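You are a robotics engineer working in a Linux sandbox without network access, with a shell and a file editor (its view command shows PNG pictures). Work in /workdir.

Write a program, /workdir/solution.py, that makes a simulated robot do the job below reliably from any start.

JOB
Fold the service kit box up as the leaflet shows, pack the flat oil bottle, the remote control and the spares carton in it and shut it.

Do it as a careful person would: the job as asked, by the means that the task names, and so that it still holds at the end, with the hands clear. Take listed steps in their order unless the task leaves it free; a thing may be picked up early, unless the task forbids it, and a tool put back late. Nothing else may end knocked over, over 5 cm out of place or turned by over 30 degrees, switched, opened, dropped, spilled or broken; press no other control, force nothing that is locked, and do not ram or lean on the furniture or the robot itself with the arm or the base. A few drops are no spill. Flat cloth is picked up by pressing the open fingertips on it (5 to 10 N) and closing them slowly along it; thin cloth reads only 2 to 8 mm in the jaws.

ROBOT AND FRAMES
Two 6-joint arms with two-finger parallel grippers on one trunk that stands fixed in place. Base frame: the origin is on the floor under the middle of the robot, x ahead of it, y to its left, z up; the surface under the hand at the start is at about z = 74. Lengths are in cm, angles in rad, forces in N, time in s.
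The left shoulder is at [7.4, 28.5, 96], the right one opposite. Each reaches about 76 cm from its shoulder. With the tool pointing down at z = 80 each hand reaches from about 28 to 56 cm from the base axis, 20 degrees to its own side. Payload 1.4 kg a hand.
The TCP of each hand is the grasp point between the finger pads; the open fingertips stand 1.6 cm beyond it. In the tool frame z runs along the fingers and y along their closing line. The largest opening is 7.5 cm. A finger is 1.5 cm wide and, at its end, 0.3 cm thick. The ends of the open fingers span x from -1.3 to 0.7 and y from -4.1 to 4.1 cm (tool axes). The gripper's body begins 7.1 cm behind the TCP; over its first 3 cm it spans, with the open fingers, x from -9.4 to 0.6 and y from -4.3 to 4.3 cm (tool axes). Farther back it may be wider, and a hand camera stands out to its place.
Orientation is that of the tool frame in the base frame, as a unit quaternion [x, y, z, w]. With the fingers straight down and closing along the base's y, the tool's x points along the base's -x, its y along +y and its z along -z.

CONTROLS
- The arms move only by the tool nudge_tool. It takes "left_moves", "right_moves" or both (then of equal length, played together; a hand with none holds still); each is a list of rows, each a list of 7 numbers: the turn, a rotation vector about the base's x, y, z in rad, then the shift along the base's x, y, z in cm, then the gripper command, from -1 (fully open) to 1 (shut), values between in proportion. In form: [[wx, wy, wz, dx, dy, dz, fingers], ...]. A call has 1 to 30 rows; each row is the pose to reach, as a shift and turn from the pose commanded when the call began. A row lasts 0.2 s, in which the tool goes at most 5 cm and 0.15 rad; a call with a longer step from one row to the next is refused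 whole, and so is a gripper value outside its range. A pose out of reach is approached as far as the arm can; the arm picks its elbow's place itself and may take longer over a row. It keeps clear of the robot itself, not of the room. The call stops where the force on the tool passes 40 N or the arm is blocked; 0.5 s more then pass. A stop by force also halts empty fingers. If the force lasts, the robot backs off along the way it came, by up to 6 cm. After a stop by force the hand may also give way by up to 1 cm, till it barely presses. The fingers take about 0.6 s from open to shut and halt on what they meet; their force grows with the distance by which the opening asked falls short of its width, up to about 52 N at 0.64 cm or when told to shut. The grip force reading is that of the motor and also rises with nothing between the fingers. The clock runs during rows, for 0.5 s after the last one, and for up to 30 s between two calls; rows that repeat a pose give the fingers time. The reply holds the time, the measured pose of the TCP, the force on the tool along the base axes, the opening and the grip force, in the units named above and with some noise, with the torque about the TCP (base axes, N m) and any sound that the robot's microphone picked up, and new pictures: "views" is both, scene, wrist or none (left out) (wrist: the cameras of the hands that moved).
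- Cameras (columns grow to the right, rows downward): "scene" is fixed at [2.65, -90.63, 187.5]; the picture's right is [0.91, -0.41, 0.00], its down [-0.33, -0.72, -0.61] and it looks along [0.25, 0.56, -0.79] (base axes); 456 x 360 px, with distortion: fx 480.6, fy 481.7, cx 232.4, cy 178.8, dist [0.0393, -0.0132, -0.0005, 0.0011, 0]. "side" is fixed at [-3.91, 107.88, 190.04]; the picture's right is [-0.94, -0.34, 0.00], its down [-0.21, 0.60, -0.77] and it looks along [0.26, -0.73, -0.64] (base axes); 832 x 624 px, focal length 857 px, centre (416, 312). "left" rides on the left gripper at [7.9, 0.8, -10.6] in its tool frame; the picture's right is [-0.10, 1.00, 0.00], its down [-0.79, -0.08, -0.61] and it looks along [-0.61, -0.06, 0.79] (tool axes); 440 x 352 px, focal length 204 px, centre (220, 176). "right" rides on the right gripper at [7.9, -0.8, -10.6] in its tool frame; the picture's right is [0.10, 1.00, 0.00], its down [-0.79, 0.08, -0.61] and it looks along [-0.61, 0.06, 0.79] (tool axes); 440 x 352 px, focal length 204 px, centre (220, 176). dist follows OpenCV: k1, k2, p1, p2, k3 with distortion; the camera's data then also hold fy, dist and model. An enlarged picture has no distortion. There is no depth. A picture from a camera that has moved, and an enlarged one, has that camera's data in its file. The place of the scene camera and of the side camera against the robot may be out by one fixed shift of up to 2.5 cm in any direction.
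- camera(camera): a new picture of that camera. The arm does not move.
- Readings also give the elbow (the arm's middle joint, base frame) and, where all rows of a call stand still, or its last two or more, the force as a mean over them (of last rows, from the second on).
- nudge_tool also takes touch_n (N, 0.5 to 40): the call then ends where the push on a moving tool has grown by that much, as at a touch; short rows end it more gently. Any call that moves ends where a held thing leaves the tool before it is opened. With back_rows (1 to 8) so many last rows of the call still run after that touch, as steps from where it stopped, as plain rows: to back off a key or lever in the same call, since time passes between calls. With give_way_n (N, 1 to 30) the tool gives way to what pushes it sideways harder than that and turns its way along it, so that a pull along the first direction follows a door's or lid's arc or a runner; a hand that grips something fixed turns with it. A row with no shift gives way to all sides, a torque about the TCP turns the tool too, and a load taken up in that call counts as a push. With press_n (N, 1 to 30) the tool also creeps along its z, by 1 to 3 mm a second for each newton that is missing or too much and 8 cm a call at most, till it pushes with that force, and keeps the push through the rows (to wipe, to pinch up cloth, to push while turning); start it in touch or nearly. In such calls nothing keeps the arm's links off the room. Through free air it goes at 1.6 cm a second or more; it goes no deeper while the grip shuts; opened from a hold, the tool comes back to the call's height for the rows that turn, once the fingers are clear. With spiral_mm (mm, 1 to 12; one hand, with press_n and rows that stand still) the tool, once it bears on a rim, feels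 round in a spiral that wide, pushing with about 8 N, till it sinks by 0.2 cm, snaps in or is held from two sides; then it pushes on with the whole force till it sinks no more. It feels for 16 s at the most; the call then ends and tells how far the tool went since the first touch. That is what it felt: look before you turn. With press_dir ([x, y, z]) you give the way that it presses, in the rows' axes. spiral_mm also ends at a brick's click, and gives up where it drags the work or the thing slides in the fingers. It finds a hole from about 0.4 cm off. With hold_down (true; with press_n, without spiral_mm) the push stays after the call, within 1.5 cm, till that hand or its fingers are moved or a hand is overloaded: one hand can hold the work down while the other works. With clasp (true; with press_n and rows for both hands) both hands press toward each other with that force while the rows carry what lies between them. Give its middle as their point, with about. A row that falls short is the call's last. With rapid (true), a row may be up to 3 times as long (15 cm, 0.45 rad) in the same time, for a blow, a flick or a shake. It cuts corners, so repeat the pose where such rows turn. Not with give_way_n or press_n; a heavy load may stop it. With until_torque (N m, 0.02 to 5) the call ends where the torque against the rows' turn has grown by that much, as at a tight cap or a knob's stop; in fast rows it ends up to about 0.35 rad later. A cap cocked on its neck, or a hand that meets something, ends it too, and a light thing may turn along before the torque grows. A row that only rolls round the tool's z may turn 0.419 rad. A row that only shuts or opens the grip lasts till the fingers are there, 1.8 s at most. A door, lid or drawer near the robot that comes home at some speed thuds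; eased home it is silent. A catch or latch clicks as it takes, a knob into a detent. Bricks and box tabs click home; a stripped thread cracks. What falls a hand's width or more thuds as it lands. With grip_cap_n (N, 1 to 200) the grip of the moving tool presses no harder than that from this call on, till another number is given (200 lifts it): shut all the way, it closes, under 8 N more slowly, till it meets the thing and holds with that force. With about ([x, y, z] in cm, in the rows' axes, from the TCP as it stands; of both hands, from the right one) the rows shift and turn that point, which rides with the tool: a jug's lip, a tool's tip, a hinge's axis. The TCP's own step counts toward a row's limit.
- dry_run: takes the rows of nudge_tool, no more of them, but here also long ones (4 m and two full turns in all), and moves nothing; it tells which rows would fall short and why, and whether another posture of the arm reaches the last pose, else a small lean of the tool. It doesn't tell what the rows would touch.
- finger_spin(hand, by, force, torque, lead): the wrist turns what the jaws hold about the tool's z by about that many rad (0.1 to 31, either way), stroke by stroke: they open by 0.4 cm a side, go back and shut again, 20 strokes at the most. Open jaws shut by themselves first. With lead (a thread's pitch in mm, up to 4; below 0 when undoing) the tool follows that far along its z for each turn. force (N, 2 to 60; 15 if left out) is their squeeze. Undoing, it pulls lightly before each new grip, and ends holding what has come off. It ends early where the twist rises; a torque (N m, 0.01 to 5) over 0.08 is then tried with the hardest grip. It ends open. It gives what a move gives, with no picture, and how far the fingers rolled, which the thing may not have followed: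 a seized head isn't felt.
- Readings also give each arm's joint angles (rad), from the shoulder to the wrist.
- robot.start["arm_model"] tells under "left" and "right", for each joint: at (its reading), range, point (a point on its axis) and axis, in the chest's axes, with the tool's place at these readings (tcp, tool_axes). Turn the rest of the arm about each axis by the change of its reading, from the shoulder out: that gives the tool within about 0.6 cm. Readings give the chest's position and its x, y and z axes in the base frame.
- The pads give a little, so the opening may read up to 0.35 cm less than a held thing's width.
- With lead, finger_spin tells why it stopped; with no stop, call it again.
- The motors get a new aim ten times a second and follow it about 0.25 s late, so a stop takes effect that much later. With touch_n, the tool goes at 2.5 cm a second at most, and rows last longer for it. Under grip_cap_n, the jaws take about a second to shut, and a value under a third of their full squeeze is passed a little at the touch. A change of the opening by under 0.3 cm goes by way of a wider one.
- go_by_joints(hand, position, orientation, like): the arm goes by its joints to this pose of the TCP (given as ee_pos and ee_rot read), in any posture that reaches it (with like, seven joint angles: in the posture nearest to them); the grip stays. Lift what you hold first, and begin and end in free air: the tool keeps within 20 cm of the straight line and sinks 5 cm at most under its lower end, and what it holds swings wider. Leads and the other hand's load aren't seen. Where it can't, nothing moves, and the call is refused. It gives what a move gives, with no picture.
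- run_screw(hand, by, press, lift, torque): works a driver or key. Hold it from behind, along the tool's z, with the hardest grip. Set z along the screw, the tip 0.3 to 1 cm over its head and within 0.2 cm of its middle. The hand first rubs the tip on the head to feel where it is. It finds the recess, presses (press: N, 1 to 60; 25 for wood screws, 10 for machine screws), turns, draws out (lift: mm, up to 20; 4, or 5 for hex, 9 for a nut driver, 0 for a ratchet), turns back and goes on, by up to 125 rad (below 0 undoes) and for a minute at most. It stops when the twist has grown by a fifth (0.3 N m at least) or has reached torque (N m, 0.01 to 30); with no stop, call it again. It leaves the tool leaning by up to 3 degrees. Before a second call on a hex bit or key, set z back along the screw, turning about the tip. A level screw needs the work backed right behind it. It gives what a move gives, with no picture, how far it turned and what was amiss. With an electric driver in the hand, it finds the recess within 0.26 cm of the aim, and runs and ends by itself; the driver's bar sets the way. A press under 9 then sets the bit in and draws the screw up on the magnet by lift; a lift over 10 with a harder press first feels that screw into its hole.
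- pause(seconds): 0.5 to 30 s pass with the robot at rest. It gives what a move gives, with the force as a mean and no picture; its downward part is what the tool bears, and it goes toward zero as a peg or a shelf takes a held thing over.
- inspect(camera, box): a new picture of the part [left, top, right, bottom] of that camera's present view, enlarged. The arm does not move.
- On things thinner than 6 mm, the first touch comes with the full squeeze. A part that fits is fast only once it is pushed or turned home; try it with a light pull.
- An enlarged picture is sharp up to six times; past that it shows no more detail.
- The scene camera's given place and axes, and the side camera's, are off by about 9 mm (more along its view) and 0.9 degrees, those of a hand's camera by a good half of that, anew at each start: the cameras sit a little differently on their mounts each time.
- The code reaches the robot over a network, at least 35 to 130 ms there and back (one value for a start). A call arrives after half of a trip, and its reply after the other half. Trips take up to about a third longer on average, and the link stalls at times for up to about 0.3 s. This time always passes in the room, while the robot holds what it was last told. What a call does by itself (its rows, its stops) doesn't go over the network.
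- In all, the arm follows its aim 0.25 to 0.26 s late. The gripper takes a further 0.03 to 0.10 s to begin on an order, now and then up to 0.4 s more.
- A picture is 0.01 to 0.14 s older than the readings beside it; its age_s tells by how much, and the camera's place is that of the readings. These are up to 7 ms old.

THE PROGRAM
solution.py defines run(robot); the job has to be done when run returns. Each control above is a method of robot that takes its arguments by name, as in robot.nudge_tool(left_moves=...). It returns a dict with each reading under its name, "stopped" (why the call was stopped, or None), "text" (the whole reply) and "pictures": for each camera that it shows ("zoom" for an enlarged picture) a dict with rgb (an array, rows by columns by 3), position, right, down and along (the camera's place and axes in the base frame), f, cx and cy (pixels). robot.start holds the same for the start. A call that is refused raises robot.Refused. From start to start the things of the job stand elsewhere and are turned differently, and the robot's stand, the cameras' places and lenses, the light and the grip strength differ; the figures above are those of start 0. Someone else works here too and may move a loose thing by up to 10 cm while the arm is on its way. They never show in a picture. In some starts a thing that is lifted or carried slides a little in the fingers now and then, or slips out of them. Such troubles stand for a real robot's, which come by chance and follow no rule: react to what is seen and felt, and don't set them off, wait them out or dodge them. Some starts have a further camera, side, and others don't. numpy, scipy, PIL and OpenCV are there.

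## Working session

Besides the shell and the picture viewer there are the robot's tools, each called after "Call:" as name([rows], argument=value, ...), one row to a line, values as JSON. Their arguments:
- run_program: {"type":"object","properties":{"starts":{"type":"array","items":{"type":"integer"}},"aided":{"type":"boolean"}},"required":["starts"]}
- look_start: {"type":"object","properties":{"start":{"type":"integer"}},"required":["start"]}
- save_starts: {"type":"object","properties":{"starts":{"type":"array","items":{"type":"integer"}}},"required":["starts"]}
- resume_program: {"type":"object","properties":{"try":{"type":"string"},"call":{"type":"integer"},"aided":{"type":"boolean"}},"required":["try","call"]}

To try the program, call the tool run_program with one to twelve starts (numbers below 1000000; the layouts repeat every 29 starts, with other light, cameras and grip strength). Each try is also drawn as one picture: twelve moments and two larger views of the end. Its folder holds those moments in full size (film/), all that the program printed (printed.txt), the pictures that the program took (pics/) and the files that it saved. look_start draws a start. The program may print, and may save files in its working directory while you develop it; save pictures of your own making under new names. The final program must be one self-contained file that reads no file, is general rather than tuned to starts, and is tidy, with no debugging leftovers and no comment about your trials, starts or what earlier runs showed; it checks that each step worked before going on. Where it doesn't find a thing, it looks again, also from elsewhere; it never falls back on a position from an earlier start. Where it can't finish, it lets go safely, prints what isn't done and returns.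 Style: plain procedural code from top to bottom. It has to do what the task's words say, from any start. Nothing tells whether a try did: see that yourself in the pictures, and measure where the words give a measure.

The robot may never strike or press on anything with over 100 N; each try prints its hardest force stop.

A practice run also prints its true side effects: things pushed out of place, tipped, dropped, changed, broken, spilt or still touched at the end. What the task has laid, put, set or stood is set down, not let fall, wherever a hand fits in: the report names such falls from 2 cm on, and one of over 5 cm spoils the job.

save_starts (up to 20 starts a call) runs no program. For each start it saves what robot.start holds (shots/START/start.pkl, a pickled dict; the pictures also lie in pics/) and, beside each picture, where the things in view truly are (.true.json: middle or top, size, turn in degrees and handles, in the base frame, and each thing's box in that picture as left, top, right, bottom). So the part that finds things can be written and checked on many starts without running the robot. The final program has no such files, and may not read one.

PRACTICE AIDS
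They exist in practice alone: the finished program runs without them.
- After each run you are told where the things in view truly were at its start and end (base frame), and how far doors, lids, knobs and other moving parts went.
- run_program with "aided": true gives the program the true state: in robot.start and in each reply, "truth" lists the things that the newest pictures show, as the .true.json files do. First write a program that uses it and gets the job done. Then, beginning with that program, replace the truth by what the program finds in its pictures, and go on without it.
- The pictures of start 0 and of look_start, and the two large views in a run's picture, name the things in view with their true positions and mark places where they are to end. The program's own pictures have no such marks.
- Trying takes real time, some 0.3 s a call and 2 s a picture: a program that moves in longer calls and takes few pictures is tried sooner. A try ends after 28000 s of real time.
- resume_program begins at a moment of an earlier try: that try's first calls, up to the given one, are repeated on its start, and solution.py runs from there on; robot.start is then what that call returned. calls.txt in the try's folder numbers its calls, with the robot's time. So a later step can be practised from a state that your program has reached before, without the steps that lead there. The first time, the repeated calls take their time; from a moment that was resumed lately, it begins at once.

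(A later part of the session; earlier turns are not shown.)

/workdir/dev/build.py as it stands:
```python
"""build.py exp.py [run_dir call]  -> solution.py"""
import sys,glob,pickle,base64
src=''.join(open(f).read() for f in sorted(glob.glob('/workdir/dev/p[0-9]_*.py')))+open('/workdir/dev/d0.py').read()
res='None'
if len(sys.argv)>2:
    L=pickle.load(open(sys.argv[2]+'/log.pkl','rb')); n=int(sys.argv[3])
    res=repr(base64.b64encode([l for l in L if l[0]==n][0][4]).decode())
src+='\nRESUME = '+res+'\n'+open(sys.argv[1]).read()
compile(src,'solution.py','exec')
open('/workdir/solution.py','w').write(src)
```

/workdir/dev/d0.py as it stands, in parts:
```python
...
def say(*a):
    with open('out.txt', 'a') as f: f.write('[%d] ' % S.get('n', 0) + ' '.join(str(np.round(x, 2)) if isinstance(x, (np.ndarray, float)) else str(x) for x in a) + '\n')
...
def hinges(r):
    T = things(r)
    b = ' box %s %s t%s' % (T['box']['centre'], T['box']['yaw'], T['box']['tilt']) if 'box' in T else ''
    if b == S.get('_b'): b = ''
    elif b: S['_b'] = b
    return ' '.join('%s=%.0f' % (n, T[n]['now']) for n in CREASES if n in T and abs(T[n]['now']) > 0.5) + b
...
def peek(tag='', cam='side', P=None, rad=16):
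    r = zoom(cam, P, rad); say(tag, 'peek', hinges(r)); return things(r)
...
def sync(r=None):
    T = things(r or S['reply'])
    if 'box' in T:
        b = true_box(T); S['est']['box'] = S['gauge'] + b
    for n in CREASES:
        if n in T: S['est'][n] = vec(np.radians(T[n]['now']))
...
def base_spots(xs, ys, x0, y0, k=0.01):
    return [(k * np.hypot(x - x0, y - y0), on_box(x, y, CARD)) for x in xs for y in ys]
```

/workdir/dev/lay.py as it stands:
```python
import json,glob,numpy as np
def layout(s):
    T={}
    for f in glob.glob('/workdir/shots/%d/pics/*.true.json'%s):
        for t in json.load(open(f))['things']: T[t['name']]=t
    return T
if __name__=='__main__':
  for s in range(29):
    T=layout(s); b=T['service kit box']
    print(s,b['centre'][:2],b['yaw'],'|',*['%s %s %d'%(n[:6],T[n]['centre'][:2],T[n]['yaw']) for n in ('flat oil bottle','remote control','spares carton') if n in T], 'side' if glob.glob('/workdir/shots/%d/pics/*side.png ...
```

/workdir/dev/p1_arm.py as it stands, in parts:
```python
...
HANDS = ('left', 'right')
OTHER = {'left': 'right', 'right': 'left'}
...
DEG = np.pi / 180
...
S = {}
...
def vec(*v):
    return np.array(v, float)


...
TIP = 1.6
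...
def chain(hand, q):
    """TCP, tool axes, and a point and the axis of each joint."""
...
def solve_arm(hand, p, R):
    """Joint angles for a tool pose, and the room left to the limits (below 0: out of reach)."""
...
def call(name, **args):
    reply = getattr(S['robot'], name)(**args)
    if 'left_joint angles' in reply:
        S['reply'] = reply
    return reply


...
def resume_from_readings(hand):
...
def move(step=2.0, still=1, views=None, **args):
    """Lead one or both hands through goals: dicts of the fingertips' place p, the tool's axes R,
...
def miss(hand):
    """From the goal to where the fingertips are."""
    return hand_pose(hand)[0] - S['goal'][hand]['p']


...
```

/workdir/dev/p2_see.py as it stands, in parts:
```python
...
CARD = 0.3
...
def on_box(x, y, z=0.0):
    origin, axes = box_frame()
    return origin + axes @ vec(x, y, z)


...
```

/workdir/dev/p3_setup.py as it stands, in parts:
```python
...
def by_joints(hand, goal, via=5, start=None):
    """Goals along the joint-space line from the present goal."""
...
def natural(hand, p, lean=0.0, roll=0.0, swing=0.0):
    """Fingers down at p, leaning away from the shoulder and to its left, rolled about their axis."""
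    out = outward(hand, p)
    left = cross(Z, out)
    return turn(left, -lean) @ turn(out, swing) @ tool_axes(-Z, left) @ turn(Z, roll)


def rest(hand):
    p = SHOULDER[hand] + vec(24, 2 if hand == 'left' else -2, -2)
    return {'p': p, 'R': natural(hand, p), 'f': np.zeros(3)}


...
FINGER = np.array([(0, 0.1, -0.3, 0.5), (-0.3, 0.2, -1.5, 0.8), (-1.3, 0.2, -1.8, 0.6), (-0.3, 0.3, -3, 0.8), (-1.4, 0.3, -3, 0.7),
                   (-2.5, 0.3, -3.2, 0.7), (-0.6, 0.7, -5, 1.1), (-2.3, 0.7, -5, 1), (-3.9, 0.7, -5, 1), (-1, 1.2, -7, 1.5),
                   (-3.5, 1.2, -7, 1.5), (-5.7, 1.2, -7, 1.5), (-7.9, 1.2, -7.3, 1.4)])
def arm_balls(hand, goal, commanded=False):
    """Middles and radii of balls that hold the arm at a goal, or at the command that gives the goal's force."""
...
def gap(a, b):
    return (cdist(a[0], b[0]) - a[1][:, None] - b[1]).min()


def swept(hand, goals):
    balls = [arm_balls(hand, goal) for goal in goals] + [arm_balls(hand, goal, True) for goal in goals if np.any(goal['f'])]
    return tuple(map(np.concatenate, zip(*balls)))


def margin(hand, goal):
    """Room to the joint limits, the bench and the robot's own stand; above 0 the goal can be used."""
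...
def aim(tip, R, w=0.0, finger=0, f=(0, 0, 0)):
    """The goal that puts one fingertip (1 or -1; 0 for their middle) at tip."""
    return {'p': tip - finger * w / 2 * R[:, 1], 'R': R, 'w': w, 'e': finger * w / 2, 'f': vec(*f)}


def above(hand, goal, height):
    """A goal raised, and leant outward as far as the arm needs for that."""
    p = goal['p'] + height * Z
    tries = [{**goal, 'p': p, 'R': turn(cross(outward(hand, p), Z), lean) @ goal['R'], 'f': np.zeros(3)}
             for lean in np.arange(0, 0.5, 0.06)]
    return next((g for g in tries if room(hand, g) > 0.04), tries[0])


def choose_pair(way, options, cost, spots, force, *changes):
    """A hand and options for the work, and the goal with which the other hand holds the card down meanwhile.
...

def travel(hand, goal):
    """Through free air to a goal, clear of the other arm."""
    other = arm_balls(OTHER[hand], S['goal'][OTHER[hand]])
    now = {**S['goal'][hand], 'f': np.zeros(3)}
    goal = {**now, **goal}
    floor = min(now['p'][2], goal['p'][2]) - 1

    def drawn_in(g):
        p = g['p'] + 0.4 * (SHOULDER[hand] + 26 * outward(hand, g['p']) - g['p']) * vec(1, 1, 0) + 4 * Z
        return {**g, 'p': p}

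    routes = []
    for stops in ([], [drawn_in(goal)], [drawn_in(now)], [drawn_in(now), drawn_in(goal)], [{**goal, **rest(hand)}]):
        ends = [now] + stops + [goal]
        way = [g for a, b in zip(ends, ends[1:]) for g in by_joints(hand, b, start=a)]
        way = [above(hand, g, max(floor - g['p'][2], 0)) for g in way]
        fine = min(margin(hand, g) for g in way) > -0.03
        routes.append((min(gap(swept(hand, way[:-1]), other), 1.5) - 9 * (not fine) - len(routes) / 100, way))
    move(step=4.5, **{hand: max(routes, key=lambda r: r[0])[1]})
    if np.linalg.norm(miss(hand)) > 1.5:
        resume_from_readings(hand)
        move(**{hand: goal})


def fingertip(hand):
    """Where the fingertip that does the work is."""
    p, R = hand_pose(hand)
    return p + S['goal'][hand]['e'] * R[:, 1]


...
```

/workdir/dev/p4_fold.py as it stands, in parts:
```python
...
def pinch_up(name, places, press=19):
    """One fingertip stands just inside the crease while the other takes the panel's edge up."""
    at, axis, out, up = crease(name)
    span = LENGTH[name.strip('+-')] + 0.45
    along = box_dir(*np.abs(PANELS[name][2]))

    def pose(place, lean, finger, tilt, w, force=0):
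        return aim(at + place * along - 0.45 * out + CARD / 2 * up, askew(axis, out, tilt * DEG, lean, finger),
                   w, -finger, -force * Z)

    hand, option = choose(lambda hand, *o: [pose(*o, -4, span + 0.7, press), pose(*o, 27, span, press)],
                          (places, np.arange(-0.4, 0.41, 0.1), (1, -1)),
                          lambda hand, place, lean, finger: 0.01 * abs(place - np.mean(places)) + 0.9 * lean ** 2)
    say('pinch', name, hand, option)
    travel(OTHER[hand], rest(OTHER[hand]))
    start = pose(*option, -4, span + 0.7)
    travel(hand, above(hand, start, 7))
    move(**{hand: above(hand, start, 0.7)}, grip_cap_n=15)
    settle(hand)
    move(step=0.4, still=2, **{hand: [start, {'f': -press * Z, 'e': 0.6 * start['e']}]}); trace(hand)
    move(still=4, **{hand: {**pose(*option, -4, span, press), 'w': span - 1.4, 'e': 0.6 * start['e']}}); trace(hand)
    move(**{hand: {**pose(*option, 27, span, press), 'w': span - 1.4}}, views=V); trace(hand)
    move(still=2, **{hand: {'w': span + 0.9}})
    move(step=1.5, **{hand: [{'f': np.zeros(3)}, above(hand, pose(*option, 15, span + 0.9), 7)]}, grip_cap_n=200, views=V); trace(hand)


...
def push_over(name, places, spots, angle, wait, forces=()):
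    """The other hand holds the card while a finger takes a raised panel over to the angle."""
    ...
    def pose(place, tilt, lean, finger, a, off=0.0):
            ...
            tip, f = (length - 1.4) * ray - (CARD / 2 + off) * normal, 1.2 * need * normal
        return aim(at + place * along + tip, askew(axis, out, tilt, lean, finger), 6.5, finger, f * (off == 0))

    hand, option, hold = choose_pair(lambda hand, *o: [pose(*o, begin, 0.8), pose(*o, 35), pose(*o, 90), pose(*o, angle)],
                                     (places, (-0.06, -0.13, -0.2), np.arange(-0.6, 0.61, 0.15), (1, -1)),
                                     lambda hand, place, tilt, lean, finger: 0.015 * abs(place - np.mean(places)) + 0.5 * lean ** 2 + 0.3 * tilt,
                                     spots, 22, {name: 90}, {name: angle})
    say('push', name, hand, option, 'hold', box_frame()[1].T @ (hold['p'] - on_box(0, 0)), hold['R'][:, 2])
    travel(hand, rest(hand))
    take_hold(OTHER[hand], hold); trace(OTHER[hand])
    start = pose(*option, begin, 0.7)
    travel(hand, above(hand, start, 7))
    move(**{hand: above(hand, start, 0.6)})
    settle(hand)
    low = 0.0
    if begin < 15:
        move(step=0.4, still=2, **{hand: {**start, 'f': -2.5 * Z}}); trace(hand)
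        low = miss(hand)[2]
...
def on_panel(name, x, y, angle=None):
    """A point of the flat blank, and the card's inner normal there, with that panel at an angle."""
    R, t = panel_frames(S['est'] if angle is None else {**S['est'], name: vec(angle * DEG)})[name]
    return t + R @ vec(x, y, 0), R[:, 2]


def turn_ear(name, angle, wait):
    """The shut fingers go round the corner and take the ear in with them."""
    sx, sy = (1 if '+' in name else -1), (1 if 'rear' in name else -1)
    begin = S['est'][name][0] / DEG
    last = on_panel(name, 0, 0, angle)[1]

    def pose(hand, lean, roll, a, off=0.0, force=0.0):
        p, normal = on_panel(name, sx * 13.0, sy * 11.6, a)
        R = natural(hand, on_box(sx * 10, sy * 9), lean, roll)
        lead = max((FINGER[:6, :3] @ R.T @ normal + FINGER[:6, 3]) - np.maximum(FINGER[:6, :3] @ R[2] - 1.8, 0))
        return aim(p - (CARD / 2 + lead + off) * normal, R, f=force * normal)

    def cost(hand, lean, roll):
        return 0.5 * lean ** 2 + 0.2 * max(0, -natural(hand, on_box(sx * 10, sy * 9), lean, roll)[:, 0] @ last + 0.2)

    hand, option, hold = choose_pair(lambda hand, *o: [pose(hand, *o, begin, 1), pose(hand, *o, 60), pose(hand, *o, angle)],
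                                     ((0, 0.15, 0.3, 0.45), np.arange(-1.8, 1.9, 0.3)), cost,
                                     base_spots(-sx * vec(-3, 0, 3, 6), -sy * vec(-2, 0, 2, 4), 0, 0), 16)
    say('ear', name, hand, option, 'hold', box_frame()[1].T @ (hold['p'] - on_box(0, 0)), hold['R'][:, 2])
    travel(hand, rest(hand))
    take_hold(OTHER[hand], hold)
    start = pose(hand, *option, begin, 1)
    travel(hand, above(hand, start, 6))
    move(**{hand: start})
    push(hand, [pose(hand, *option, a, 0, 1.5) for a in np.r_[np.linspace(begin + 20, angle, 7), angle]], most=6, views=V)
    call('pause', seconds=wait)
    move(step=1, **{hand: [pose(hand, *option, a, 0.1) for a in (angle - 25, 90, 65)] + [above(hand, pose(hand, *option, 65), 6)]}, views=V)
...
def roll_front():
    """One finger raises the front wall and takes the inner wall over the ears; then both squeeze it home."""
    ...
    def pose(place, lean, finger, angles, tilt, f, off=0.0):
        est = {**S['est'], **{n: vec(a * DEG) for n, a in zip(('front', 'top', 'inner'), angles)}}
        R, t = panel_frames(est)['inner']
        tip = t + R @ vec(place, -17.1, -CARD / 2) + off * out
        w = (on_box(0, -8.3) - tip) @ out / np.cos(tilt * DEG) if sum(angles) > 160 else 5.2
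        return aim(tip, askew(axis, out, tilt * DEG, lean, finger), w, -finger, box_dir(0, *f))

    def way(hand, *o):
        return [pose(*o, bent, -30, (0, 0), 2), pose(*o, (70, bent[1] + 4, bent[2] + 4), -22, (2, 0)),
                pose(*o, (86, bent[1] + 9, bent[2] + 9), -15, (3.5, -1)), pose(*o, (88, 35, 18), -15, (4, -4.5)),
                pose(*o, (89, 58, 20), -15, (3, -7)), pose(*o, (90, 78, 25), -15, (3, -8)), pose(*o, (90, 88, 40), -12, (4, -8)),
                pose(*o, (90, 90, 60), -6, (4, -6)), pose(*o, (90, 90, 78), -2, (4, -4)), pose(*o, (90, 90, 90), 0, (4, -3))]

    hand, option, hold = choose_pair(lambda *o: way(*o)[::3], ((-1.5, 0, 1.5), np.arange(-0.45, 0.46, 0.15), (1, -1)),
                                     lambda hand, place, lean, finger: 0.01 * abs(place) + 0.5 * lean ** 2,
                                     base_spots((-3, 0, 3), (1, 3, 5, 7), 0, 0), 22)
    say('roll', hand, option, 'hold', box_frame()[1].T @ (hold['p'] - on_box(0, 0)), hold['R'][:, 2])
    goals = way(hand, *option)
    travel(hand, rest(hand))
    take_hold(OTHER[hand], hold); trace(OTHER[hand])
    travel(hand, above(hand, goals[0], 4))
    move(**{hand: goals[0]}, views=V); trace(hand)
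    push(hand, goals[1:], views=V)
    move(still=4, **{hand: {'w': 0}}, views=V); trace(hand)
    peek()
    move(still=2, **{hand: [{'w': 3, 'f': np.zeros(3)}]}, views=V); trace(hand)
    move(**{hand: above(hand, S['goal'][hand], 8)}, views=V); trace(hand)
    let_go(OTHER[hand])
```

```bash
cd /workdir; cat runs/032*/out.txt | cut -c1-190
```

```text
[89] side+=79 side-=88 ear-=-14 rear-=-14 box [41.2, -8.0, 74.1] -11.0 t0
[89] push side+ right (-3, -0.2, np.float64(0.4500000000000003), -1) hold [-4.   3.   0.3] [-0.14 -0.21 -0.97]
[95]  L -4.0,3.0,0.3 miss 0.06,0.17,-0.18 tilt -6,-13 w 0.0 41N f 0.0,0.0,-22.0 F -0.2,-0.5,25.8 side+=79 side-=88 ear-=-14 rear-=-14
[101]  R 11.2,-3.0,3.5 miss -1.91,-0.33,-0.74 tilt -15,26 w 6.5 1N f -5.0,-0.0,0.0 F 5.2,1.4,-1.0 side+=113 side-=88 ear-=-14 rear-=-14
[102]  R 9.5,-3.0,3.5 miss -1.77,-0.40,-0.68 tilt -15,26 w 6.5 2N f -5.5,0.0,-1.3 F 5.8,1.8,1.4 side+=135 ear+=-1 rear+=-1 side-=88 ear-=-14 rear-=-14
[103]  R 8.7,-3.0,3.3 miss -1.07,-0.37,-0.47 tilt -14,26 w 6.5 2N f -5.0,-0.0,-2.6 F 6.3,0.3,2.4 side+=135 ear+=-2 rear+=-2 side-=88 ear-=-14 rear-=-14
[104]  R 7.8,-3.0,2.6 miss -0.21,-0.36,0.08 tilt -12,26 w 6.48 1N f -3.3,0.1,-3.6 F 6.4,-0.3,5.7 side+=137 ear+=-4 rear+=-4 side-=88 ear-=-14 rear-=-14
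[105]  R 7.8,-3.0,2.6 miss -0.21,-0.36,0.04 tilt -12,26 w 6.5 2N f -3.1,0.5,-4.0 F 3.3,-0.3,4.8 side+=137 ear+=-5 rear+=-5 side-=88 ear-=-14 rear-=-14
[106]  R 7.6,-3.0,2.5 miss -0.14,-0.32,0.14 tilt -12,26 w 6.5 2N f -5.1,0.0,-6.1 F 6.3,-0.3,7.3 side+=140 ear+=-12 rear+=-12 side-=88 ear-=-14 rear-=-14
[107]  R 7.5,-3.0,2.3 miss -0.19,-0.27,0.20 tilt -12,26 w 6.5 2N f -6.5,-0.0,-8.9 F 7.6,-0.1,10.7 side+=144 ear+=-21 rear+=-21 side-=88 ear-=-14 rear-=-14
[108]  R 7.3,-3.0,2.1 miss -0.20,-0.36,0.18 tilt -11,26 w 6.52 2N f -7.4,-0.0,-11.9 F 7.1,-0.9,12.2 side+=147 ear+=-28 rear+=-28 side-=88 ear-=-14 rear-=-14
[109]  R 7.2,-3.0,1.9 miss -0.30,-0.36,0.12 tilt -11,25 w 6.52 3N f -8.0,0.0,-15.0 F 7.8,-0.4,15.5 side+=152 ear+=-46 rear+=-46 side-=88 ear-=-14 rear-=-14
[110]  R 7.2,-3.0,1.9 miss -0.44,-0.33,-0.24 tilt -12,25 w 6.52 3N f -9.4,0.0,-17.7 F 9.7,0.3,15.6 side+=160 ear+=-76 rear+=-76 side-=88 ear-=-14 rear-=-14
[111]  L -4.0,3.0,0.3 miss -0.04,0.19,-0.25 tilt -6,-14 w 0.0 42N f 0.0,0.0,-22.0 F -0.9,-0.0,25.9 side+=161 ear+=-79 rear+=-78 side-=88 ear-=-14 rear-=-14
[112]  R 12.7,-3.0,9.3 miss -0.57,-0.40,-0.29 tilt -12,26 w 6.48 0N f 0.0,0.0,0.0 F -1.2,-0.1,0.0 side+=96 ear+=-45 rear+=-45 side-=88 ear-=-14 rear-=-14
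[114] side+=96 ear+=-45 rear+=-45 side-=88 ear-=-14 rear-=-14
[116] side+=96 ear+=-45 rear+=-45 side-=88 ear-=-14 rear-=-14
[116] ear ear+ right (0, np.float64(1.8000000000000005)) hold [-3.   2.   0.3] [ 0.03 -0.04 -1.  ]
[124]  R 12.0,-11.0,3.2 miss -1.43,-0.54,-0.65 tilt -4,-1 w 0.0 46N f -1.4,-0.6,-0.1 F 2.3,0.7,0.0 side+=96 ear+=-7 rear+=-45 side-=88 ear-=-14 rear-=-14
[125]  R 10.2,-11.6,3.0 miss -0.51,-0.08,-0.23 tilt -2,-0 w 0.0 45N f -0.6,0.4,0.5 F 2.0,1.5,-0.8 side+=97 ear+=9 rear+=-45 side-=88 ear-=-14 rear-=-14
[126]  R 8.5,-11.4,2.8 miss 0.78,-0.15,0.01 tilt 0,1 w 0.0 45N f -0.2,1.0,0.9 F 3.1,-1.6,-1.2 side+=97 ear+=16 rear+=-45 side-=88 ear-=-14 rear-=-14
[127]  R 7.1,-10.5,2.7 miss 1.85,-1.01,0.14 tilt 2,-0 w 0.0 46N f -0.3,1.7,1.1 F 4.9,-4.1,-0.4 front=-1 side+=100 ear+=16 rear+=-45 side-=88 ear-=-14 rear-=-14 box [41.2, -8.0, 74.2] -11.0 t
[128]  R 6.2,-9.0,2.6 miss 2.86,-0.18,0.75 tilt 5,0 w 0.0 45N f -1.0,3.3,0.9 F 4.5,-4.0,0.2 front=-2 top=1 inner=1 back=1 side+=104 ear+=16 rear+=-45 side-=88 ear-=-14 rear-=-14 box [41.2, -
[129]  R 6.0,-7.4,2.6 miss 2.97,-0.77,1.07 tilt 5,0 w 0.0 46N f -2.2,4.1,-0.1 F 3.9,-8.9,5.2 front=-4 top=1 inner=2 back=1 side+=108 ear+=16 rear+=-45 side-=88 ear-=-14 rear-=-14 box [41.2, 
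[130]  R 6.4,-5.9,2.6 miss 2.44,-1.80,1.08 tilt 3,-2 w 0.0 45N f -3.1,4.7,-2.1 F 3.4,-9.8,5.9 front=-4 top=1 inner=2 back=1 side+=109 ear+=15 rear+=-45 side-=88 ear-=-14 rear-=-14 box [41.1,
[131]  R 6.4,-5.9,2.6 miss 2.48,-1.72,1.14 tilt 3,-2 w 0.0 45N f -2.7,4.4,-3.0 F 2.2,-10.5,7.0 front=-4 top=1 inner=2 back=1 side+=109 ear+=15 rear+=-45 side-=88 ear-=-14 rear-=-14
[133]  R 6.7,-10.0,8.6 miss -0.32,-0.59,-0.34 tilt -2,-1 w 0.0 46N f 0.0,0.0,0.0 F -0.5,-0.8,-0.1 inner=1 side+=94 ear+=3 rear+=-45 side-=88 ear-=-14 rear-=-14 box [41.0, -7.6, 74.1] -10.0 t
[134] ear ear- right (0, np.float64(1.8000000000000005)) hold [0.  2.  0.3] [ 0.   -0.34 -0.94]
[135] NOTE ['right hand out of reach, approached as far as the arm can: row 2 (row 2: the arm would meet the other arm; short by 0.3 cm and 0.017 rad)']
[136] NOTE ['right hand out of reach, approached as far as the arm can: row 1 (row 1: the arm would meet the other arm; short by 2.3 cm and 0.105 rad)']
[137] NOTE ['left hand out of reach, approached as far as the arm can: row 1 (row 1: the arm would meet the other arm; short by 1.8 cm and 0.122 rad)']
[138] NOTE ['left hand out of reach, approached as far as the arm can: row 1 (row 1: the arm would meet the other arm; short by 0.6 cm and 0.122 rad)']
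[139] NOTE ['left hand out of reach, approached as far as the arm can: row 1 (row 1: the arm would meet the other arm; short by 3.1 cm and 0.035 rad)']
[140] NOTE ['left hand out of reach, approached as far as the arm can: row 1 (row 1: the arm would meet the other arm; short by 2.1 cm and 0.052 rad)']
[141] NOTE ['right hand out of reach, approached as far as the arm can: row 6 (row 6: joint 6 at its end (1 is at the shoulder); short by 1.5 cm and 0.07 rad)']
[142] NOTE ['right hand out of reach, approached as far as the arm can: row 1 (row 1: the arm would meet the other arm; short by 1.6 cm and 0.052 rad)']
[143] NOTE ['right hand out of reach, approached as far as the arm can: row 1 (row 1: the arm would meet the other arm; short by 2.7 cm and 0.035 rad)']
[144]  R -11.4,-11.7,2.9 miss 18.81,5.57,5.32 tilt 2,2 w 0.0 45N f 1.5,0.2,0.1 F -2.6,-0.3,-1.0 inner=1 side+=94 ear+=3 rear+=-45 side-=88 ear-=-14 rear-=-14
[145] Traceback (most recent call last):
  File "solution.py", line 947, in run
    main(robot)
    ~~~~^^^^^^^
  File "solution.py", line 991, in main
    turn_ear(name,135,3)
    ~~~~~~~~^^^^^^^^^^^^
  File "solution.py", line 846, in turn_ear
    push(hand, [pose(hand, *option, a, 0, 1.5) for a in np.r_[np.linspace(begin + 20, angle, 7), angle]], most=6, views=V)
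    ~~~~^^^^^^^^^^^^^^^^^^^^^^^^^^^^^^^^^^^^^^^^^^^^^^^^^^^^^^^^^^^^^^^^^^^^^^^^^^^^^^^^^^^^^^^^^^^^^^^^^^^^^^^^^^^^^^^^^^
  File "solution.py", line 706, in push
    raise Trouble('the %s hand lost its touch' % hand)
<run_path>.Trouble: the right hand lost its touch
```

```bash
cd /workdir && python3 - <<'EOF'
s=open('dev/p3_setup.py').read()
a=s.index('def travel'); b=s.index('def fingertip')
s=s[:a]+'''def joints_of(hand, goal):
    return solve_arm(hand, goal['p'] - TIP * goal['R'][:, 2], goal['R'])[0]


def route(hand, now, goal, other):
    """The best of a few ways through free air, and how clear it keeps of the other arm's balls."""
    a, b, home = joints_of(hand, now), joints_of(hand, goal), joints_of(hand, rest(hand))
    floor = min(now['p'][2], goal['p'][2]) - 1
    mix = lambda q, r, joints: np.where(np.isin(np.arange(6), joints), r, q)
    best = None
    for stops in ([], [mix(a, b, [5])], [mix(b, a, [5])], [mix(home, a, [5]), mix(home, b, [5])],
                  [mix(a, home, [1, 2, 3]), mix(b, home, [1, 2, 3])], [mix(a, home, [0]), mix(b, home, [0])]):
        way = []
        for q, r in zip([a] + stops, stops + [b]):
            for share in np.linspace(0, 1, 2 + int(np.abs((r - q) * vec(7, 7, 6, 4, 4, 3)).max()))[1:]:
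                p, R = chain(hand, q + share * (r - q))[:2]
                way.append(above(hand, {**goal, 'p': p + TIP * R[:, 2], 'R': R}, max(floor - (p + TIP * R[:, 2])[2], 0)))
        way[-1] = goal
        clear = gap(swept(hand, way), other) - 9 * (min(margin(hand, g) for g in way) < -0.03)
        if best is None or clear > best[0] + 0.1:
            best = clear, way
        if clear > 1.5:
            break
    return best


def travel(hand, goal):
    """Through free air to a goal, clear of the other arm."""
    now = {**S['goal'][hand], 'f': np.zeros(3)}
    goal = {**now, **goal}
    clear, way = route(hand, now, goal, arm_balls(OTHER[hand], S['goal'][OTHER[hand]]))
    if clear < 0: say('route', hand, clear)
    move(step=4.5, **{hand: way})
    if np.linalg.norm(miss(hand)) > 1.5:
        resume_from_readings(hand)
        move(**{hand: goal})


def withdraw(*hands):
    """The hands go back to their resting places together, keeping their rolls."""
    ways = {}
    for hand in hands or HANDS:
        p, R = chain(hand, np.r_[joints_of(hand, rest(hand))[:5], joints_of(hand, S['goal'][hand])[5]])[:2]
        if np.linalg.norm(p + TIP * R[:, 2] - S['goal'][hand]['p']) > 1:
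            ways[hand] = by_joints(hand, {'p': p + TIP * R[:, 2], 'R': R, 'f': np.zeros(3)})
    if ways:
        move(step=4.5, **ways)


'''+s[b:]
open('dev/p3_setup.py','w').write(s)
s=open('dev/p4_fold.py').read()
s=s.replace("    travel(hand, rest(hand))\n","    withdraw()\n").replace("    travel(OTHER[hand], rest(OTHER[hand]))\n","    withdraw(OTHER[hand])\n")
a=s.index("        return [pose(*o, bent, -30"); b=s.index("    hand, option, hold = choose_pair(lambda *o: way")
s=s[:a]+'''        return [pose(*o, bent, -30, (0, 0), 2), pose(*o, (70, bent[1] + 4, bent[2] + 4), -22, (1.5, 0)),
                pose(*o, (84, bent[1] + 9, bent[2] + 9), -15, (2.5, -1)), pose(*o, (88, 28, 16), -15, (3, -4)),
                pose(*o, (86, 46, 20), -15, (0.5, -5.5)), pose(*o, (84, 56, 22), -15, (-1, -6)), pose(*o, (85, 70, 25), -15, (-1, -8)),
                pose(*o, (86, 82, 30), -15, (0, -9)), pose(*o, (88, 88, 42), -12, (2, -9)),
                pose(*o, (90, 90, 60), -6, (3, -6)), pose(*o, (90, 90, 78), -2, (4, -4)), pose(*o, (90, 90, 90), 0, (4, -3))]

'''+s[b:]
s=s.replace("w = (on_box(0, -8.3) - tip) @ out / np.cos(tilt * DEG) if sum(angles) > 160 else 5.2","w = (on_panel('front', 0, -12, angles[0])[0] + CARD / 2 * out - tip) @ out / np.cos(tilt * DEG) if sum(angles) > 190 else 5.5")
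s=s.replace("way(*o)[::3]","way(*o)[::2]")
open('dev/p4_fold.py','w').write(s)
EOF
cat > dev/e24.py <<'EOF'
def main(robot):
    sync(call('camera',camera='side'))
    move(left=[{'f':np.zeros(3)}, above('left', S['goal']['left'], 7)])
    roll_front()
    withdraw(); peek()
EOF
python3 dev/build.py dev/e24.py runs/031_start7 229 && python3 dev/mock.py 7 runs/031_start7 229
```

```text
[231] roll right (0, np.float64(-1.1102230246251565e-16), -1) hold [0.  7.  0.3] [ 0.04 -0.03 -1.  ]
[250]  peek 
[255]  peek 
 cpu 1.4 sim 43 calls 23
```

Call:
resume_program(try="031_start7", call=229, aided=true)

```text
start 7: the program ran to its end; ended at 530 s after 26 calls; force stops 0; side effects: none; picture: runs/033_start7/film.png
truly, at the start (base frame, cm): service kit box middle [41.3, -7.9, 74.1], turned -10.0 degrees; flat oil bottle middle [42.3, -39.9, 75.0], turned 101.0 degrees; service kit box inside top [41.3, -7.7, 74.3], turned -10.0 degrees; remote control middle [30.0, -34.9, 74.8], turned -107.0 degrees; spares carton middle [30.3, 27.5, 75.0], turned -177.0 degrees; service kit box left back ear middle [30.9, 4.7, 74.1], turned to 0.0 degrees (shut 90.0, open 0.0); service kit box inner wall middle [38.4, -23.6, 74.1], turned to -0.0 degrees (shut 90.0, open 0.0); service kit box wall top middle [38.9, -21.0, 74.1], turned to -0.0 degrees (shut 90.0, open 0.0); service kit box front wall middle [39.4, -18.3, 74.1], turned to -0.0 degrees (shut 90.0, open 0.0); service kit box left side middle [28.9, -5.6, 74.1], turned to 0.0 degrees (shut 90.0, open 0.0); service kit box left front ear middle [27.0, -16.2, 74.1], turned to -0.0 degrees (shut 90.0, open 0.0); service kit box left lid wing middle [33.7, 14.8, 74.1], turned to 0.0 degrees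 (shut 90.0, open 0.0); service kit box back wall middle [43.2, 2.5, 74.1], turned to -0.0 degrees (shut 90.0, open 0.0); service kit box right front ear middle [51.7, -20.7, 74.1], turned to -0.0 degrees (shut 90.0, open 0.0); service kit box lid middle [45.0, 12.4, 74.1], turned to 0.0 degrees (shut 90.0, open 0.0); service kit box right side middle [53.7, -10.1, 74.1], turned to 0.0 degrees (shut 90.0, open 0.0)
truly, at the end (base frame, cm): service kit box middle [42.1, -5.6, 74.2], turned -10.0 degrees; flat oil bottle middle [42.3, -39.9, 75.0], turned 101.0 degrees; service kit box inside top [42.1, -5.4, 74.3], turned -10.0 degrees; remote control middle [30.0, -34.9, 74.8], turned -107.0 degrees; spares carton middle [30.3, 27.5, 75.0], turned -177.0 degrees; service kit box inner wall middle [40.0, -18.2, 80.4], turned to 6.3 degrees (shut 90.0, open 0.0); service kit box left lid wing middle [34.2, 17.0, 74.2], turned to 0.1 degrees (shut 90.0, open 0.0); service kit box lid flap middle [47.1, 24.2, 74.2], turned to 0.0 degrees (shut 90.0, open 0.0); service kit box wall top middle [40.2, -16.8, 78.1], turned to 1.2 degrees (shut 90.0, open 0.0); service kit box left front ear middle [33.0, -12.6, 77.1], turned to 78.4 degrees (shut 90.0, open 0.0); service kit box lid middle [45.5, 14.8, 74.1], turned to 0.0 degrees (shut 90.0, open 0.0); service kit box front wall middle [40.5, -15.1, 76.0], turned to 50.8 degrees (shut 90.0, open 0.0); red lead middle [31.0, 46.7, 74.3]; service kit box left back ear middle [35.6, 4.1, 77.0], turned to 76.0 degrees (shut 90.0, open 0.0); service kit box right front ear middle [48.5, -14.3, 77.0], turned to 94.8 degrees (shut 90.0, open 0.0); service kit box back wall middle [43.9, 4.9, 74.2], turned to -0.0 degrees (shut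 90.0, open 0.0)
truly, parts that move: service kit box left back ear turns from 90 (shut) to 0 (open) degrees: 0 at the start, 0 to 76.2 on the way, 76 at the end; service kit box inner wall turns from 90 (shut) to 0 (open) degrees: -0 at the start, -0 to 17.6 on the way, 6.3 at the end; service kit box wall top turns from 90 (shut) to 0 (open) degrees: -0 at the start, -3.4 to 13 on the way, 1.2 at the end; service kit box front wall turns from 90 (shut) to 0 (open) degrees: -0 at the start, -0 to 91.7 on the way, 50.8 at the end; service kit box left side turns from 90 (shut) to 0 (open) degrees: 0 at the start, 0 to 78.9 on the way, 78.5 at the end; service kit box left front ear turns from 90 (shut) to 0 (open) degrees: -0 at the start, -0 to 97.1 on the way, 78.4 at the end; service kit box left lid wing turns from 90 (shut) to 0 (open) degrees: 0 at the start, 0 to 0.1 on the way, 0.1 at the end; service kit box back wall turns from 90 (shut) to 0 (open) degrees: -0 at the start, -0 to 0.4 on the way, -0 at the end
```

```bash
cd /workdir; cat runs/033*/out.txt | cut -c1-210
```

```text
[231] roll right (0, np.float64(-1.1102230246251565e-16), -1) hold [0.  7.  0.3] [ 0.04 -0.03 -1.  ]
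[235]  L 0.0,7.0,0.3 miss -0.02,-0.12,-0.22 tilt 3,-2 w 0.0 42N f 0.0,0.0,-22.0 F -0.9,0.3,24.7 front=48 side+=80 ear+=95 rear+=80 side-=79 ear-=78 rear-=76 box [41.6, -8.1, 74.1] -10.0 t0
[237]  R 0.0,-15.8,7.1 miss -0.02,-0.31,0.15 tilt 0,30 w 5.44 0N f 0.0,0.0,0.0 F -1.2,0.2,1.2 front=48 top=1 inner=6 side+=80 ear+=95 rear+=80 side-=79 ear-=78 rear-=76
[238]  R 0.0,-10.4,8.8 miss 0.11,0.62,0.54 tilt 0,24 w 5.44 0N f 0.0,1.5,0.0 F -1.0,0.6,-0.6 front=48 top=1 inner=6 side+=80 ear+=95 rear+=80 side-=79 ear-=78 rear-=76
[239]  R 0.0,-7.6,8.9 miss 0.16,0.32,0.05 tilt 0,16 w 5.46 0N f -0.0,1.9,-1.7 F -1.8,-1.7,0.3 front=59 top=2 inner=6 side+=80 ear+=95 rear+=80 side-=79 ear-=81 rear-=76
[240]  R 0.0,-5.8,8.2 miss -0.08,-0.18,-0.85 tilt 0,14 w 5.46 0N f -0.1,2.0,-4.6 F -0.0,-1.1,0.8 front=63 top=2 inner=7 side+=80 ear+=95 rear+=80 side-=79 ear-=82 rear-=76
[241]  R 0.0,-5.1,7.2 miss -0.11,-1.43,-0.99 tilt -0,11 w 5.46 1N f -0.1,-1.1,-4.0 F -0.7,-0.9,2.1 front=60 top=2 inner=7 side+=80 ear+=95 rear+=80 side-=79 ear-=81 rear-=76
[242]  R 0.0,-4.9,6.6 miss -0.48,-1.69,-1.13 tilt -1,11 w 5.46 0N f -0.3,-1.3,-3.2 F -0.5,-0.6,1.0 front=58 top=2 inner=7 side+=80 ear+=95 rear+=80 side-=79 ear-=81 rear-=76
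[243]  R 0.0,-4.5,5.4 miss -0.36,-1.13,-1.10 tilt -0,12 w 5.46 1N f -0.2,0.3,-3.8 F 0.3,0.1,0.2 front=60 top=2 inner=7 side+=80 ear+=95 rear+=80 side-=79 ear-=82 rear-=76
[244]  R 0.0,-4.5,4.2 miss -0.52,-0.72,-0.78 tilt -1,13 w 4.24 1N f -0.2,2.0,-2.9 F -1.9,-2.7,1.7 front=70 top=2 inner=6 side+=80 ear+=95 rear+=80 side-=79 ear-=84 rear-=76
[245]  R 0.0,-4.8,3.0 miss -0.56,-0.16,0.04 tilt -1,12 w 3.7 2N f 0.1,4.2,-1.5 F -3.9,-6.3,2.9 front=81 top=1 inner=6 side+=80 ear+=95 rear+=80 side-=79 ear-=87 rear-=76
[246]  R 0.0,-5.6,2.1 miss -0.57,0.01,0.58 tilt -1,6 w 2.72 4N f 0.5,5.4,1.2 F -3.9,-6.9,1.0 front=86 top=-3 inner=2 side+=80 ear+=95 rear+=80 side-=79 ear-=89 rear-=76
[247]  R -0.0,-6.6,1.6 miss -0.62,0.21,0.78 tilt -1,3 w 1.78 4N f 0.9,6.6,1.6 F -2.6,-7.7,0.5 front=91 top=-1 inner=4 side+=80 ear+=95 rear+=79 side-=79 ear-=93 rear-=76 box [41.6, -8.0, 74.1] -10.0 t0
[248]  R 0.0,-7.3,1.5 miss -0.61,0.24,0.77 tilt -1,1 w 1.0 3N f 1.5,6.6,0.4 F -2.7,-6.6,3.4 front=92 inner=5 side+=80 ear+=98 rear+=79 side-=78 ear-=97 rear-=76
[249]  R 0.0,-7.3,1.5 miss -0.59,-0.16,0.75 tilt -1,-0 w 0.2 59N f 1.5,6.6,0.4 F -3.7,-7.9,4.2 front=91 top=-3 inner=2 side+=80 ear+=95 rear+=79 side-=78 ear-=92 rear-=76 box [41.7, -8.0, 74.1] -10.0 t0
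[250]  peek front=91 top=-3 inner=2 side+=80 ear+=95 rear+=79 side-=78 ear-=92 rear-=76
[251]  R 0.0,-7.3,1.5 miss -0.02,0.05,0.68 tilt 0,-0 w 3.04 0N f 0.0,0.0,0.0 F -0.3,-0.3,2.9 front=79 top=2 inner=7 side+=80 ear+=95 rear+=79 side-=78 ear-=87 rear-=76
[252]  R 0.0,-7.3,9.5 miss -0.27,-0.20,-0.25 tilt -0,-1 w 3.04 0N f 0.0,0.0,0.0 F 0.7,-0.9,-2.2 front=79 top=3 inner=8 side+=80 ear+=95 rear+=79 side-=78 ear-=87 rear-=76
[255]  peek front=51 top=1 inner=6 ear+=95 ear-=78 rear-=76 box [42.1, -5.6, 74.2] -10.0 t0
```

```bash
cd /workdir && python3 - <<'EOF'
s=open('dev/p4_fold.py').read()
s=s.replace("tip = t + R @ vec(place, -17.1, -CARD / 2) + off * out","tip = t + R @ vec(place, np.interp(sum(angles), (100, 150), (-16.0, -17.1)), -CARD / 2) + off * out")
s=s.replace("pose(*o, bent, -30, (0, 0), 2), pose(*o, (70,","pose(*o, bent, -30, (0, 0), 1.5), pose(*o, bent, -30, (0, 0)), pose(*o, (70,")
s=s.replace("above(hand, S['goal'][hand], 8)","above(hand, S['goal'][hand], 11)")
open('dev/p4_fold.py','w').write(s)
EOF
python3 dev/build.py dev/e24.py runs/031_start7 229 && python3 dev/mock.py 7 runs/031_start7 229
```

```text
[231] roll right (0, np.float64(-1.1102230246251565e-16), -1) hold [-3.   5.   0.3] [-0.13 -0.21 -0.97]
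[251]  peek 
[256]  peek 
 cpu 1.4 sim 44 calls 24
```

Call:
resume_program(try="031_start7", call=229, aided=true)

```text
start 7: the program ran to its end; ended at 521 s after 20 calls; force stops 0; side effects: kit box is still touched; kit box roll is still touched; kit box inner is still touched; picture: runs/034_start7/film.png
truly, at the start (base frame, cm): service kit box middle [41.3, -7.9, 74.1], turned -10.0 degrees; flat oil bottle middle [42.3, -39.9, 75.0], turned 101.0 degrees; service kit box inside top [41.3, -7.7, 74.3], turned -10.0 degrees; remote control middle [30.0, -34.9, 74.8], turned -107.0 degrees; spares carton middle [30.3, 27.5, 75.0], turned -177.0 degrees; service kit box left back ear middle [30.9, 4.7, 74.1], turned to 0.0 degrees (shut 90.0, open 0.0); service kit box inner wall middle [38.4, -23.6, 74.1], turned to -0.0 degrees (shut 90.0, open 0.0); service kit box wall top middle [38.9, -21.0, 74.1], turned to -0.0 degrees (shut 90.0, open 0.0); service kit box front wall middle [39.4, -18.3, 74.1], turned to -0.0 degrees (shut 90.0, open 0.0); service kit box left side middle [28.9, -5.6, 74.1], turned to 0.0 degrees (shut 90.0, open 0.0); service kit box left front ear middle [27.0, -16.2, 74.1], turned to -0.0 degrees (shut 90.0, open 0.0); service kit box left lid wing middle [33.7, 14.8, 74.1], turned to 0.0 degrees (shut 90.0, open 0.0); service kit box back wall middle [43.2, 2.5, 74.1], turned to -0.0 degrees (shut 90.0, open 0.0); service kit box right front ear middle [51.7, -20.7, 74.1], turned to -0.0 degrees (shut 90.0, open 0.0); service kit box lid middle [45.0, 12.4, 74.1], turned to 0.0 degrees (shut 90.0, open 0.0); service kit box right side middle [53.7, -10.1, 74.1], turned to 0.0 degrees (shut 90.0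, open 0.0)
truly, at the end (base frame, cm): service kit box middle [41.6, -8.0, 74.1], turned -10.0 degrees; flat oil bottle middle [42.3, -39.9, 75.0], turned 101.0 degrees; service kit box inside top [41.7, -7.9, 74.3], turned -10.0 degrees; remote control middle [30.0, -34.9, 74.8], turned -107.0 degrees; spares carton middle [30.3, 27.5, 75.0], turned -177.0 degrees; service kit box wall top middle [40.4, -15.5, 79.1], turned to 64.5 degrees (shut 90.0, open 0.0); service kit box inner wall middle [40.8, -12.9, 79.4], turned to 18.6 degrees (shut 90.0, open 0.0); service kit box front wall middle [40.3, -15.9, 76.6], turned to 93.2 degrees (shut 90.0, open 0.0); service kit box back wall middle [43.4, 2.4, 74.1], turned to 0.2 degrees (shut 90.0, open 0.0); service kit box left back ear middle [35.3, 1.6, 76.8], turned to 76.2 degrees (shut 90.0, open 0.0); service kit box right front ear middle [48.5, -15.5, 76.8], turned to 124.0 degrees (shut 90.0, open 0.0); service kit box left front ear middle [32.7, -12.9, 76.8], turned to 121.4 degrees (shut 90.0, open 0.0); service kit box left side middle [31.3, -6.3, 76.5], turned to 82.8 degrees (shut 90.0, open 0.0); service kit box right back ear middle [50.7, -1.1, 76.9], turned to 79.4 degrees (shut 90.0, open 0.0); service kit box right side middle [51.9, -9.8, 76.5], turned to 82.4 degrees (shut 90.0, open 0.0); service kit box lid middle [45.1, 12.3, 74.2], turned to -0.2 degrees (shut 90.0, open 0.0)
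truly, parts that move: service kit box left back ear turns from 90 (shut) to 0 (open) degrees: 0 at the start, 0 to 76.2 on the way, 76.2 at the end; service kit box inner wall turns from 90 (shut) to 0 (open) degrees: -0 at the start, -0 to 25.7 on the way, 18.6 at the end; service kit box wall top turns from 90 (shut) to 0 (open) degrees: -0 at the start, -0 to 64.5 on the way, 64.5 at the end; service kit box front wall turns from 90 (shut) to 0 (open) degrees: -0 at the start, -0 to 94.9 on the way, 93.2 at the end; service kit box left side turns from 90 (shut) to 0 (open) degrees: 0 at the start, 0 to 82.8 on the way, 82.8 at the end; service kit box left front ear turns from 90 (shut) to 0 (open) degrees: -0 at the start, -0 to 121.4 on the way, 121.4 at the end; service kit box left lid wing turns from 90 (shut) to 0 (open) degrees: 0 at the start, 0 to 0.1 on the way, 0.1 at the end; service kit box back wall turns from 90 (shut) to 0 (open) degrees: -0 at the start, -0 to 0.2 on the way, 0.2 at the end
```

```bash
cd /workdir; cat runs/034*/out.txt | cut -c1-210
```

```text
[231] roll right (0, np.float64(-1.1102230246251565e-16), -1) hold [-3.   5.   0.3] [-0.13 -0.21 -0.97]
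[235]  L -3.0,5.0,0.3 miss 0.21,0.04,-0.12 tilt -5,-14 w 0.0 42N f 0.0,0.0,-22.0 F -0.6,0.2,24.5 front=48 top=1 side+=80 ear+=95 rear+=80 side-=79 ear-=78 rear-=76 box [41.6, -8.1, 74.1] -10.0 t0
[237]  R 0.0,-14.7,6.2 miss -0.14,-0.27,0.12 tilt 0,30 w 5.44 0N f 0.0,0.0,0.0 F -1.4,-0.4,1.1 front=48 top=1 inner=6 side+=80 ear+=95 rear+=80 side-=79 ear-=78 rear-=76
[238]  R 0.0,-13.2,6.2 miss -0.00,-0.36,0.18 tilt 0,30 w 5.44 0N f 0.0,0.0,0.0 F 0.7,-0.6,-0.2 front=53 top=1 inner=6 side+=80 ear+=95 rear+=80 side-=79 ear-=79 rear-=76
[239]  R 0.0,-10.3,7.7 miss -0.08,0.26,0.10 tilt -0,23 w 5.44 0N f 0.1,2.7,-1.0 F 0.2,-1.6,-2.3 front=77 top=2 inner=6 side+=80 ear+=95 rear+=80 side-=79 ear-=86 rear-=76
[240]  R 0.0,-7.9,8.1 miss -0.02,0.31,-0.02 tilt 0,16 w 5.44 0N f 0.1,3.3,-2.0 F -1.3,-2.5,0.1 front=91 top=6 inner=10 side+=80 ear+=95 rear+=80 side-=79 ear-=94 rear-=76
[241]  R 0.0,-6.1,7.9 miss 0.01,-0.41,-0.26 tilt 0,14 w 5.42 0N f 0.2,3.2,-4.6 F -1.8,-5.3,2.6 front=94 top=13 inner=16 side+=79 ear+=117 rear+=80 side-=78 ear-=112 rear-=76
[242]  R 0.0,-5.1,7.2 miss 0.04,-0.56,-0.19 tilt 0,14 w 5.44 0N f 0.1,1.1,-5.8 F -1.3,-2.5,4.9 front=95 top=28 inner=19 side+=79 ear+=122 rear+=80 side-=78 ear-=118 rear-=76
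[243]  R 0.0,-4.9,6.6 miss 0.25,-0.24,-0.16 tilt 1,14 w 5.46 1N f 0.0,0.4,-6.4 F 1.2,-0.3,6.5 front=95 top=43 inner=19 side+=78 ear+=120 rear+=80 side-=77 ear-=114 rear-=76
[244]  R 0.0,-4.5,5.4 miss 0.22,-0.34,0.38 tilt 1,15 w 5.44 0N f -0.2,0.6,-8.2 F -0.2,-2.6,10.8 front=94 top=55 inner=19 side+=78 ear+=118 rear+=80 side-=79 ear-=116 rear-=76
[245]  R 0.0,-4.5,4.2 miss 0.19,-0.32,1.33 tilt 0,16 w 4.24 0N f -0.4,2.6,-10.5 F -0.7,-7.9,18.3 front=94 top=58 inner=21 side+=80 ear+=119 rear+=80 side-=81 ear-=116 rear-=76
[246]  R 0.0,-4.8,3.0 miss 0.12,0.15,2.34 tilt -1,14 w 3.62 0N f -0.4,5.6,-12.8 F -0.4,-10.1,22.7 front=94 top=59 inner=23 side+=81 ear+=120 rear+=80 side-=82 ear-=117 rear-=76
[247]  R 0.0,-5.6,2.1 miss 0.14,0.65,3.21 tilt -1,10 w 2.84 8N f -0.3,6.4,-12.5 F -2.4,-11.0,27.0 front=93 top=58 inner=26 side+=82 ear+=120 rear+=79 side-=82 ear-=117 rear-=76 box [41.6, -8.0, 74.1] -10.0 t0
[248]  R -0.0,-6.6,1.6 miss 0.08,0.97,3.56 tilt -0,6 w 1.74 0N f -0.1,5.7,-12.8 F -2.0,-7.9,28.4 front=93 top=64 inner=19 side+=82 ear+=124 rear+=79 side-=83 ear-=121 rear-=76
[249] Traceback (most recent call last):
  File "solution.py", line 973, in run
    main(robot)
    ~~~~^^^^^^^
  File "solution.py", line 1013, in main
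    roll_front()
    ~~~~~~~~~~^^
  File "solution.py", line 906, in roll_front
    push(hand, goals[1:], views=V)
    ~~~~^^^^^^^^^^^^^^^^^^^^^^^^^^
  File "solution.py", line 731, in push
    raise Trouble('the %s hand lost its touch' % hand)
<run_path>.Trouble: the right hand lost its touch
```

```bash
cd /workdir && python3 - <<'EOF'
s=open('dev/p4_fold.py').read()
a=s.index("    last = on_panel(name, 0, 0, angle)[1]"); b=s.index("    say('ear'")
s=s[:a]+'''
    def lead(R, normal, depth):
        balls = FINGER[:, :3] @ R.T
        return max(balls @ normal + FINGER[:, 3] - 3 * np.maximum(balls[:, 2] - depth, 0))

    def pose(hand, lean, roll, swing, a, off=0.0, force=0.0):
        share = np.clip(a / 60, 0, 1)
        p, normal = on_panel(name, sx * (11.6 + 1.4 * share), sy * (13.1 - 1.4 * share), a)
        R = natural(hand, on_box(sx * 10, sy * 9), lean, roll, swing)
        return aim(p - (CARD / 2 + lead(R, normal, 2.6 - 0.8 * share) + off) * normal, R, f=force * normal)

    def cost(hand, lean, roll, swing):
        R = natural(hand, on_box(sx * 10, sy * 9), lean, roll, swing)
        return 0.3 * (lean ** 2 + swing ** 2) + 0.15 * lead(R, normals[0], 3) + 0.1 * lead(R, normals[1], 2)

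    normals = [on_panel(name, 0, 0, a)[1] for a in (20, angle)]
    hand, option, hold = choose_pair(lambda hand, *o: [pose(hand, *o, begin, 1), pose(hand, *o, 60), pose(hand, *o, angle)],
                                     ((-0.15, 0, 0.15, 0.3, 0.45), np.arange(-1.8, 1.9, 0.3), (-0.2, 0, 0.2)), cost,
                                     base_spots(-sx * vec(-3, 0, 3, 6), -sy * vec(-2, 0, 2, 4), 0, 0), 16)
'''+s[b:]
s=s.replace("np.r_[np.linspace(begin + 20, angle, 7), angle]], most=6","(8, 24, 40, 58, 78, 100, 120, angle, angle)], most=6")
a=s.index("        return [pose(*o, bent, -30"); b=s.index("    hand, option, hold = choose_pair(lambda *o: way")
s=s[:a]+'''        return [pose(*o, bent, -30, (0, 0), 1.5), pose(*o, bent, -30, (0, 0)), pose(*o, (70, bent[1] + 4, bent[2] + 4), -22, (1.5, 0)),
                pose(*o, (86, bent[1] + 9, bent[2] + 9), -15, (2.5, -1)), pose(*o, (89, 28, 16), -15, (3, -4)),
                pose(*o, (89, 52, 20), -15, (1.5, -6.5)), pose(*o, (89, 72, 22), -15, (1, -8)),
                pose(*o, (89, 86, 30), -15, (1, -9)), pose(*o, (90, 88, 44), -12, (2, -9)),
                pose(*o, (90, 90, 60), -6, (3, -6)), pose(*o, (90, 90, 78), -2, (4, -4)), pose(*o, (90, 90, 90), 0, (4, -3))]

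'''+s[b:]
open('dev/p4_fold.py','w').write(s)
EOF
cat > dev/e25.py <<'EOF'
def main(robot):
    sync(call('camera',camera='side')); say(hinges(S['reply']))
    push_over('side+',(-3,-1.5,0,1.5,3),base_spots(-np.array([0,2,4,5.5]),(-3,0,3),0,0),148,12,(8,11,13))
    sync(call('camera',camera='side')); say(hinges(S['reply']))
    for name in ('ear+','ear-','rear+','rear-'):
        turn_ear(name,135,3)
        sync()
    sync(call('camera',camera='side')); say(hinges(S['reply']))
    pinch_up('inner', (-2, 0, 2)); sync()
    push_over('front', (-2,0,2), base_spots((-3,0,3),(-1,1,3,5),0,0), 92, 1); sync()
    roll_front()
    withdraw(); peek()
EOF
python3 dev/build.py dev/e25.py runs/026_start7 88 && python3 dev/mock.py 7 runs/026_start7 88
```

```text
[89] side+=79 side-=88 ear-=-14 rear-=-14 box [41.2, -8.0, 74.1] -11.0 t0
[89] push side+ right (-3, -0.2, np.float64(0.4500000000000003), -1) hold [-4.   3.   0.3] [-0.14 -0.21 -0.97]
[107] 
[107] ear ear+ right (-0.15, np.float64(1.8000000000000005), 0.2) hold [0.  0.  0.3] [ 0.03 -0.04 -1.  ]
[126] ear ear- right (0.3, np.float64(-0.8999999999999999), 0.2) hold [0.  2.  0.3] [-0.   -0.34 -0.94]
[145] ear rear+ left (0.45, np.float64(2.220446049250313e-16), -0.2) hold [-0.  -2.   0.3] [ 0.04  0.03 -1.  ]
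[163] ear rear- left (0.3, np.float64(-1.8), -0.2) hold [0.  0.  0.3] [-0.13 -0.08 -0.99]
[182] 
[182] pinch inner right (0, np.float64(-1.1102230246251565e-16), -1)
[190] push front right (0, -0.2, np.float64(1.1102230246251565e-16), -1) hold [-3.   5.   0.3] [-0.13 -0.21 -0.97]
[207] roll right (0, np.float64(-1.1102230246251565e-16), -1) hold [-0.   5.   0.3] [-0.13 -0.22 -0.97]
[226]  peek 
[231]  peek 
 cpu 10.5 sim 311 calls 132
```

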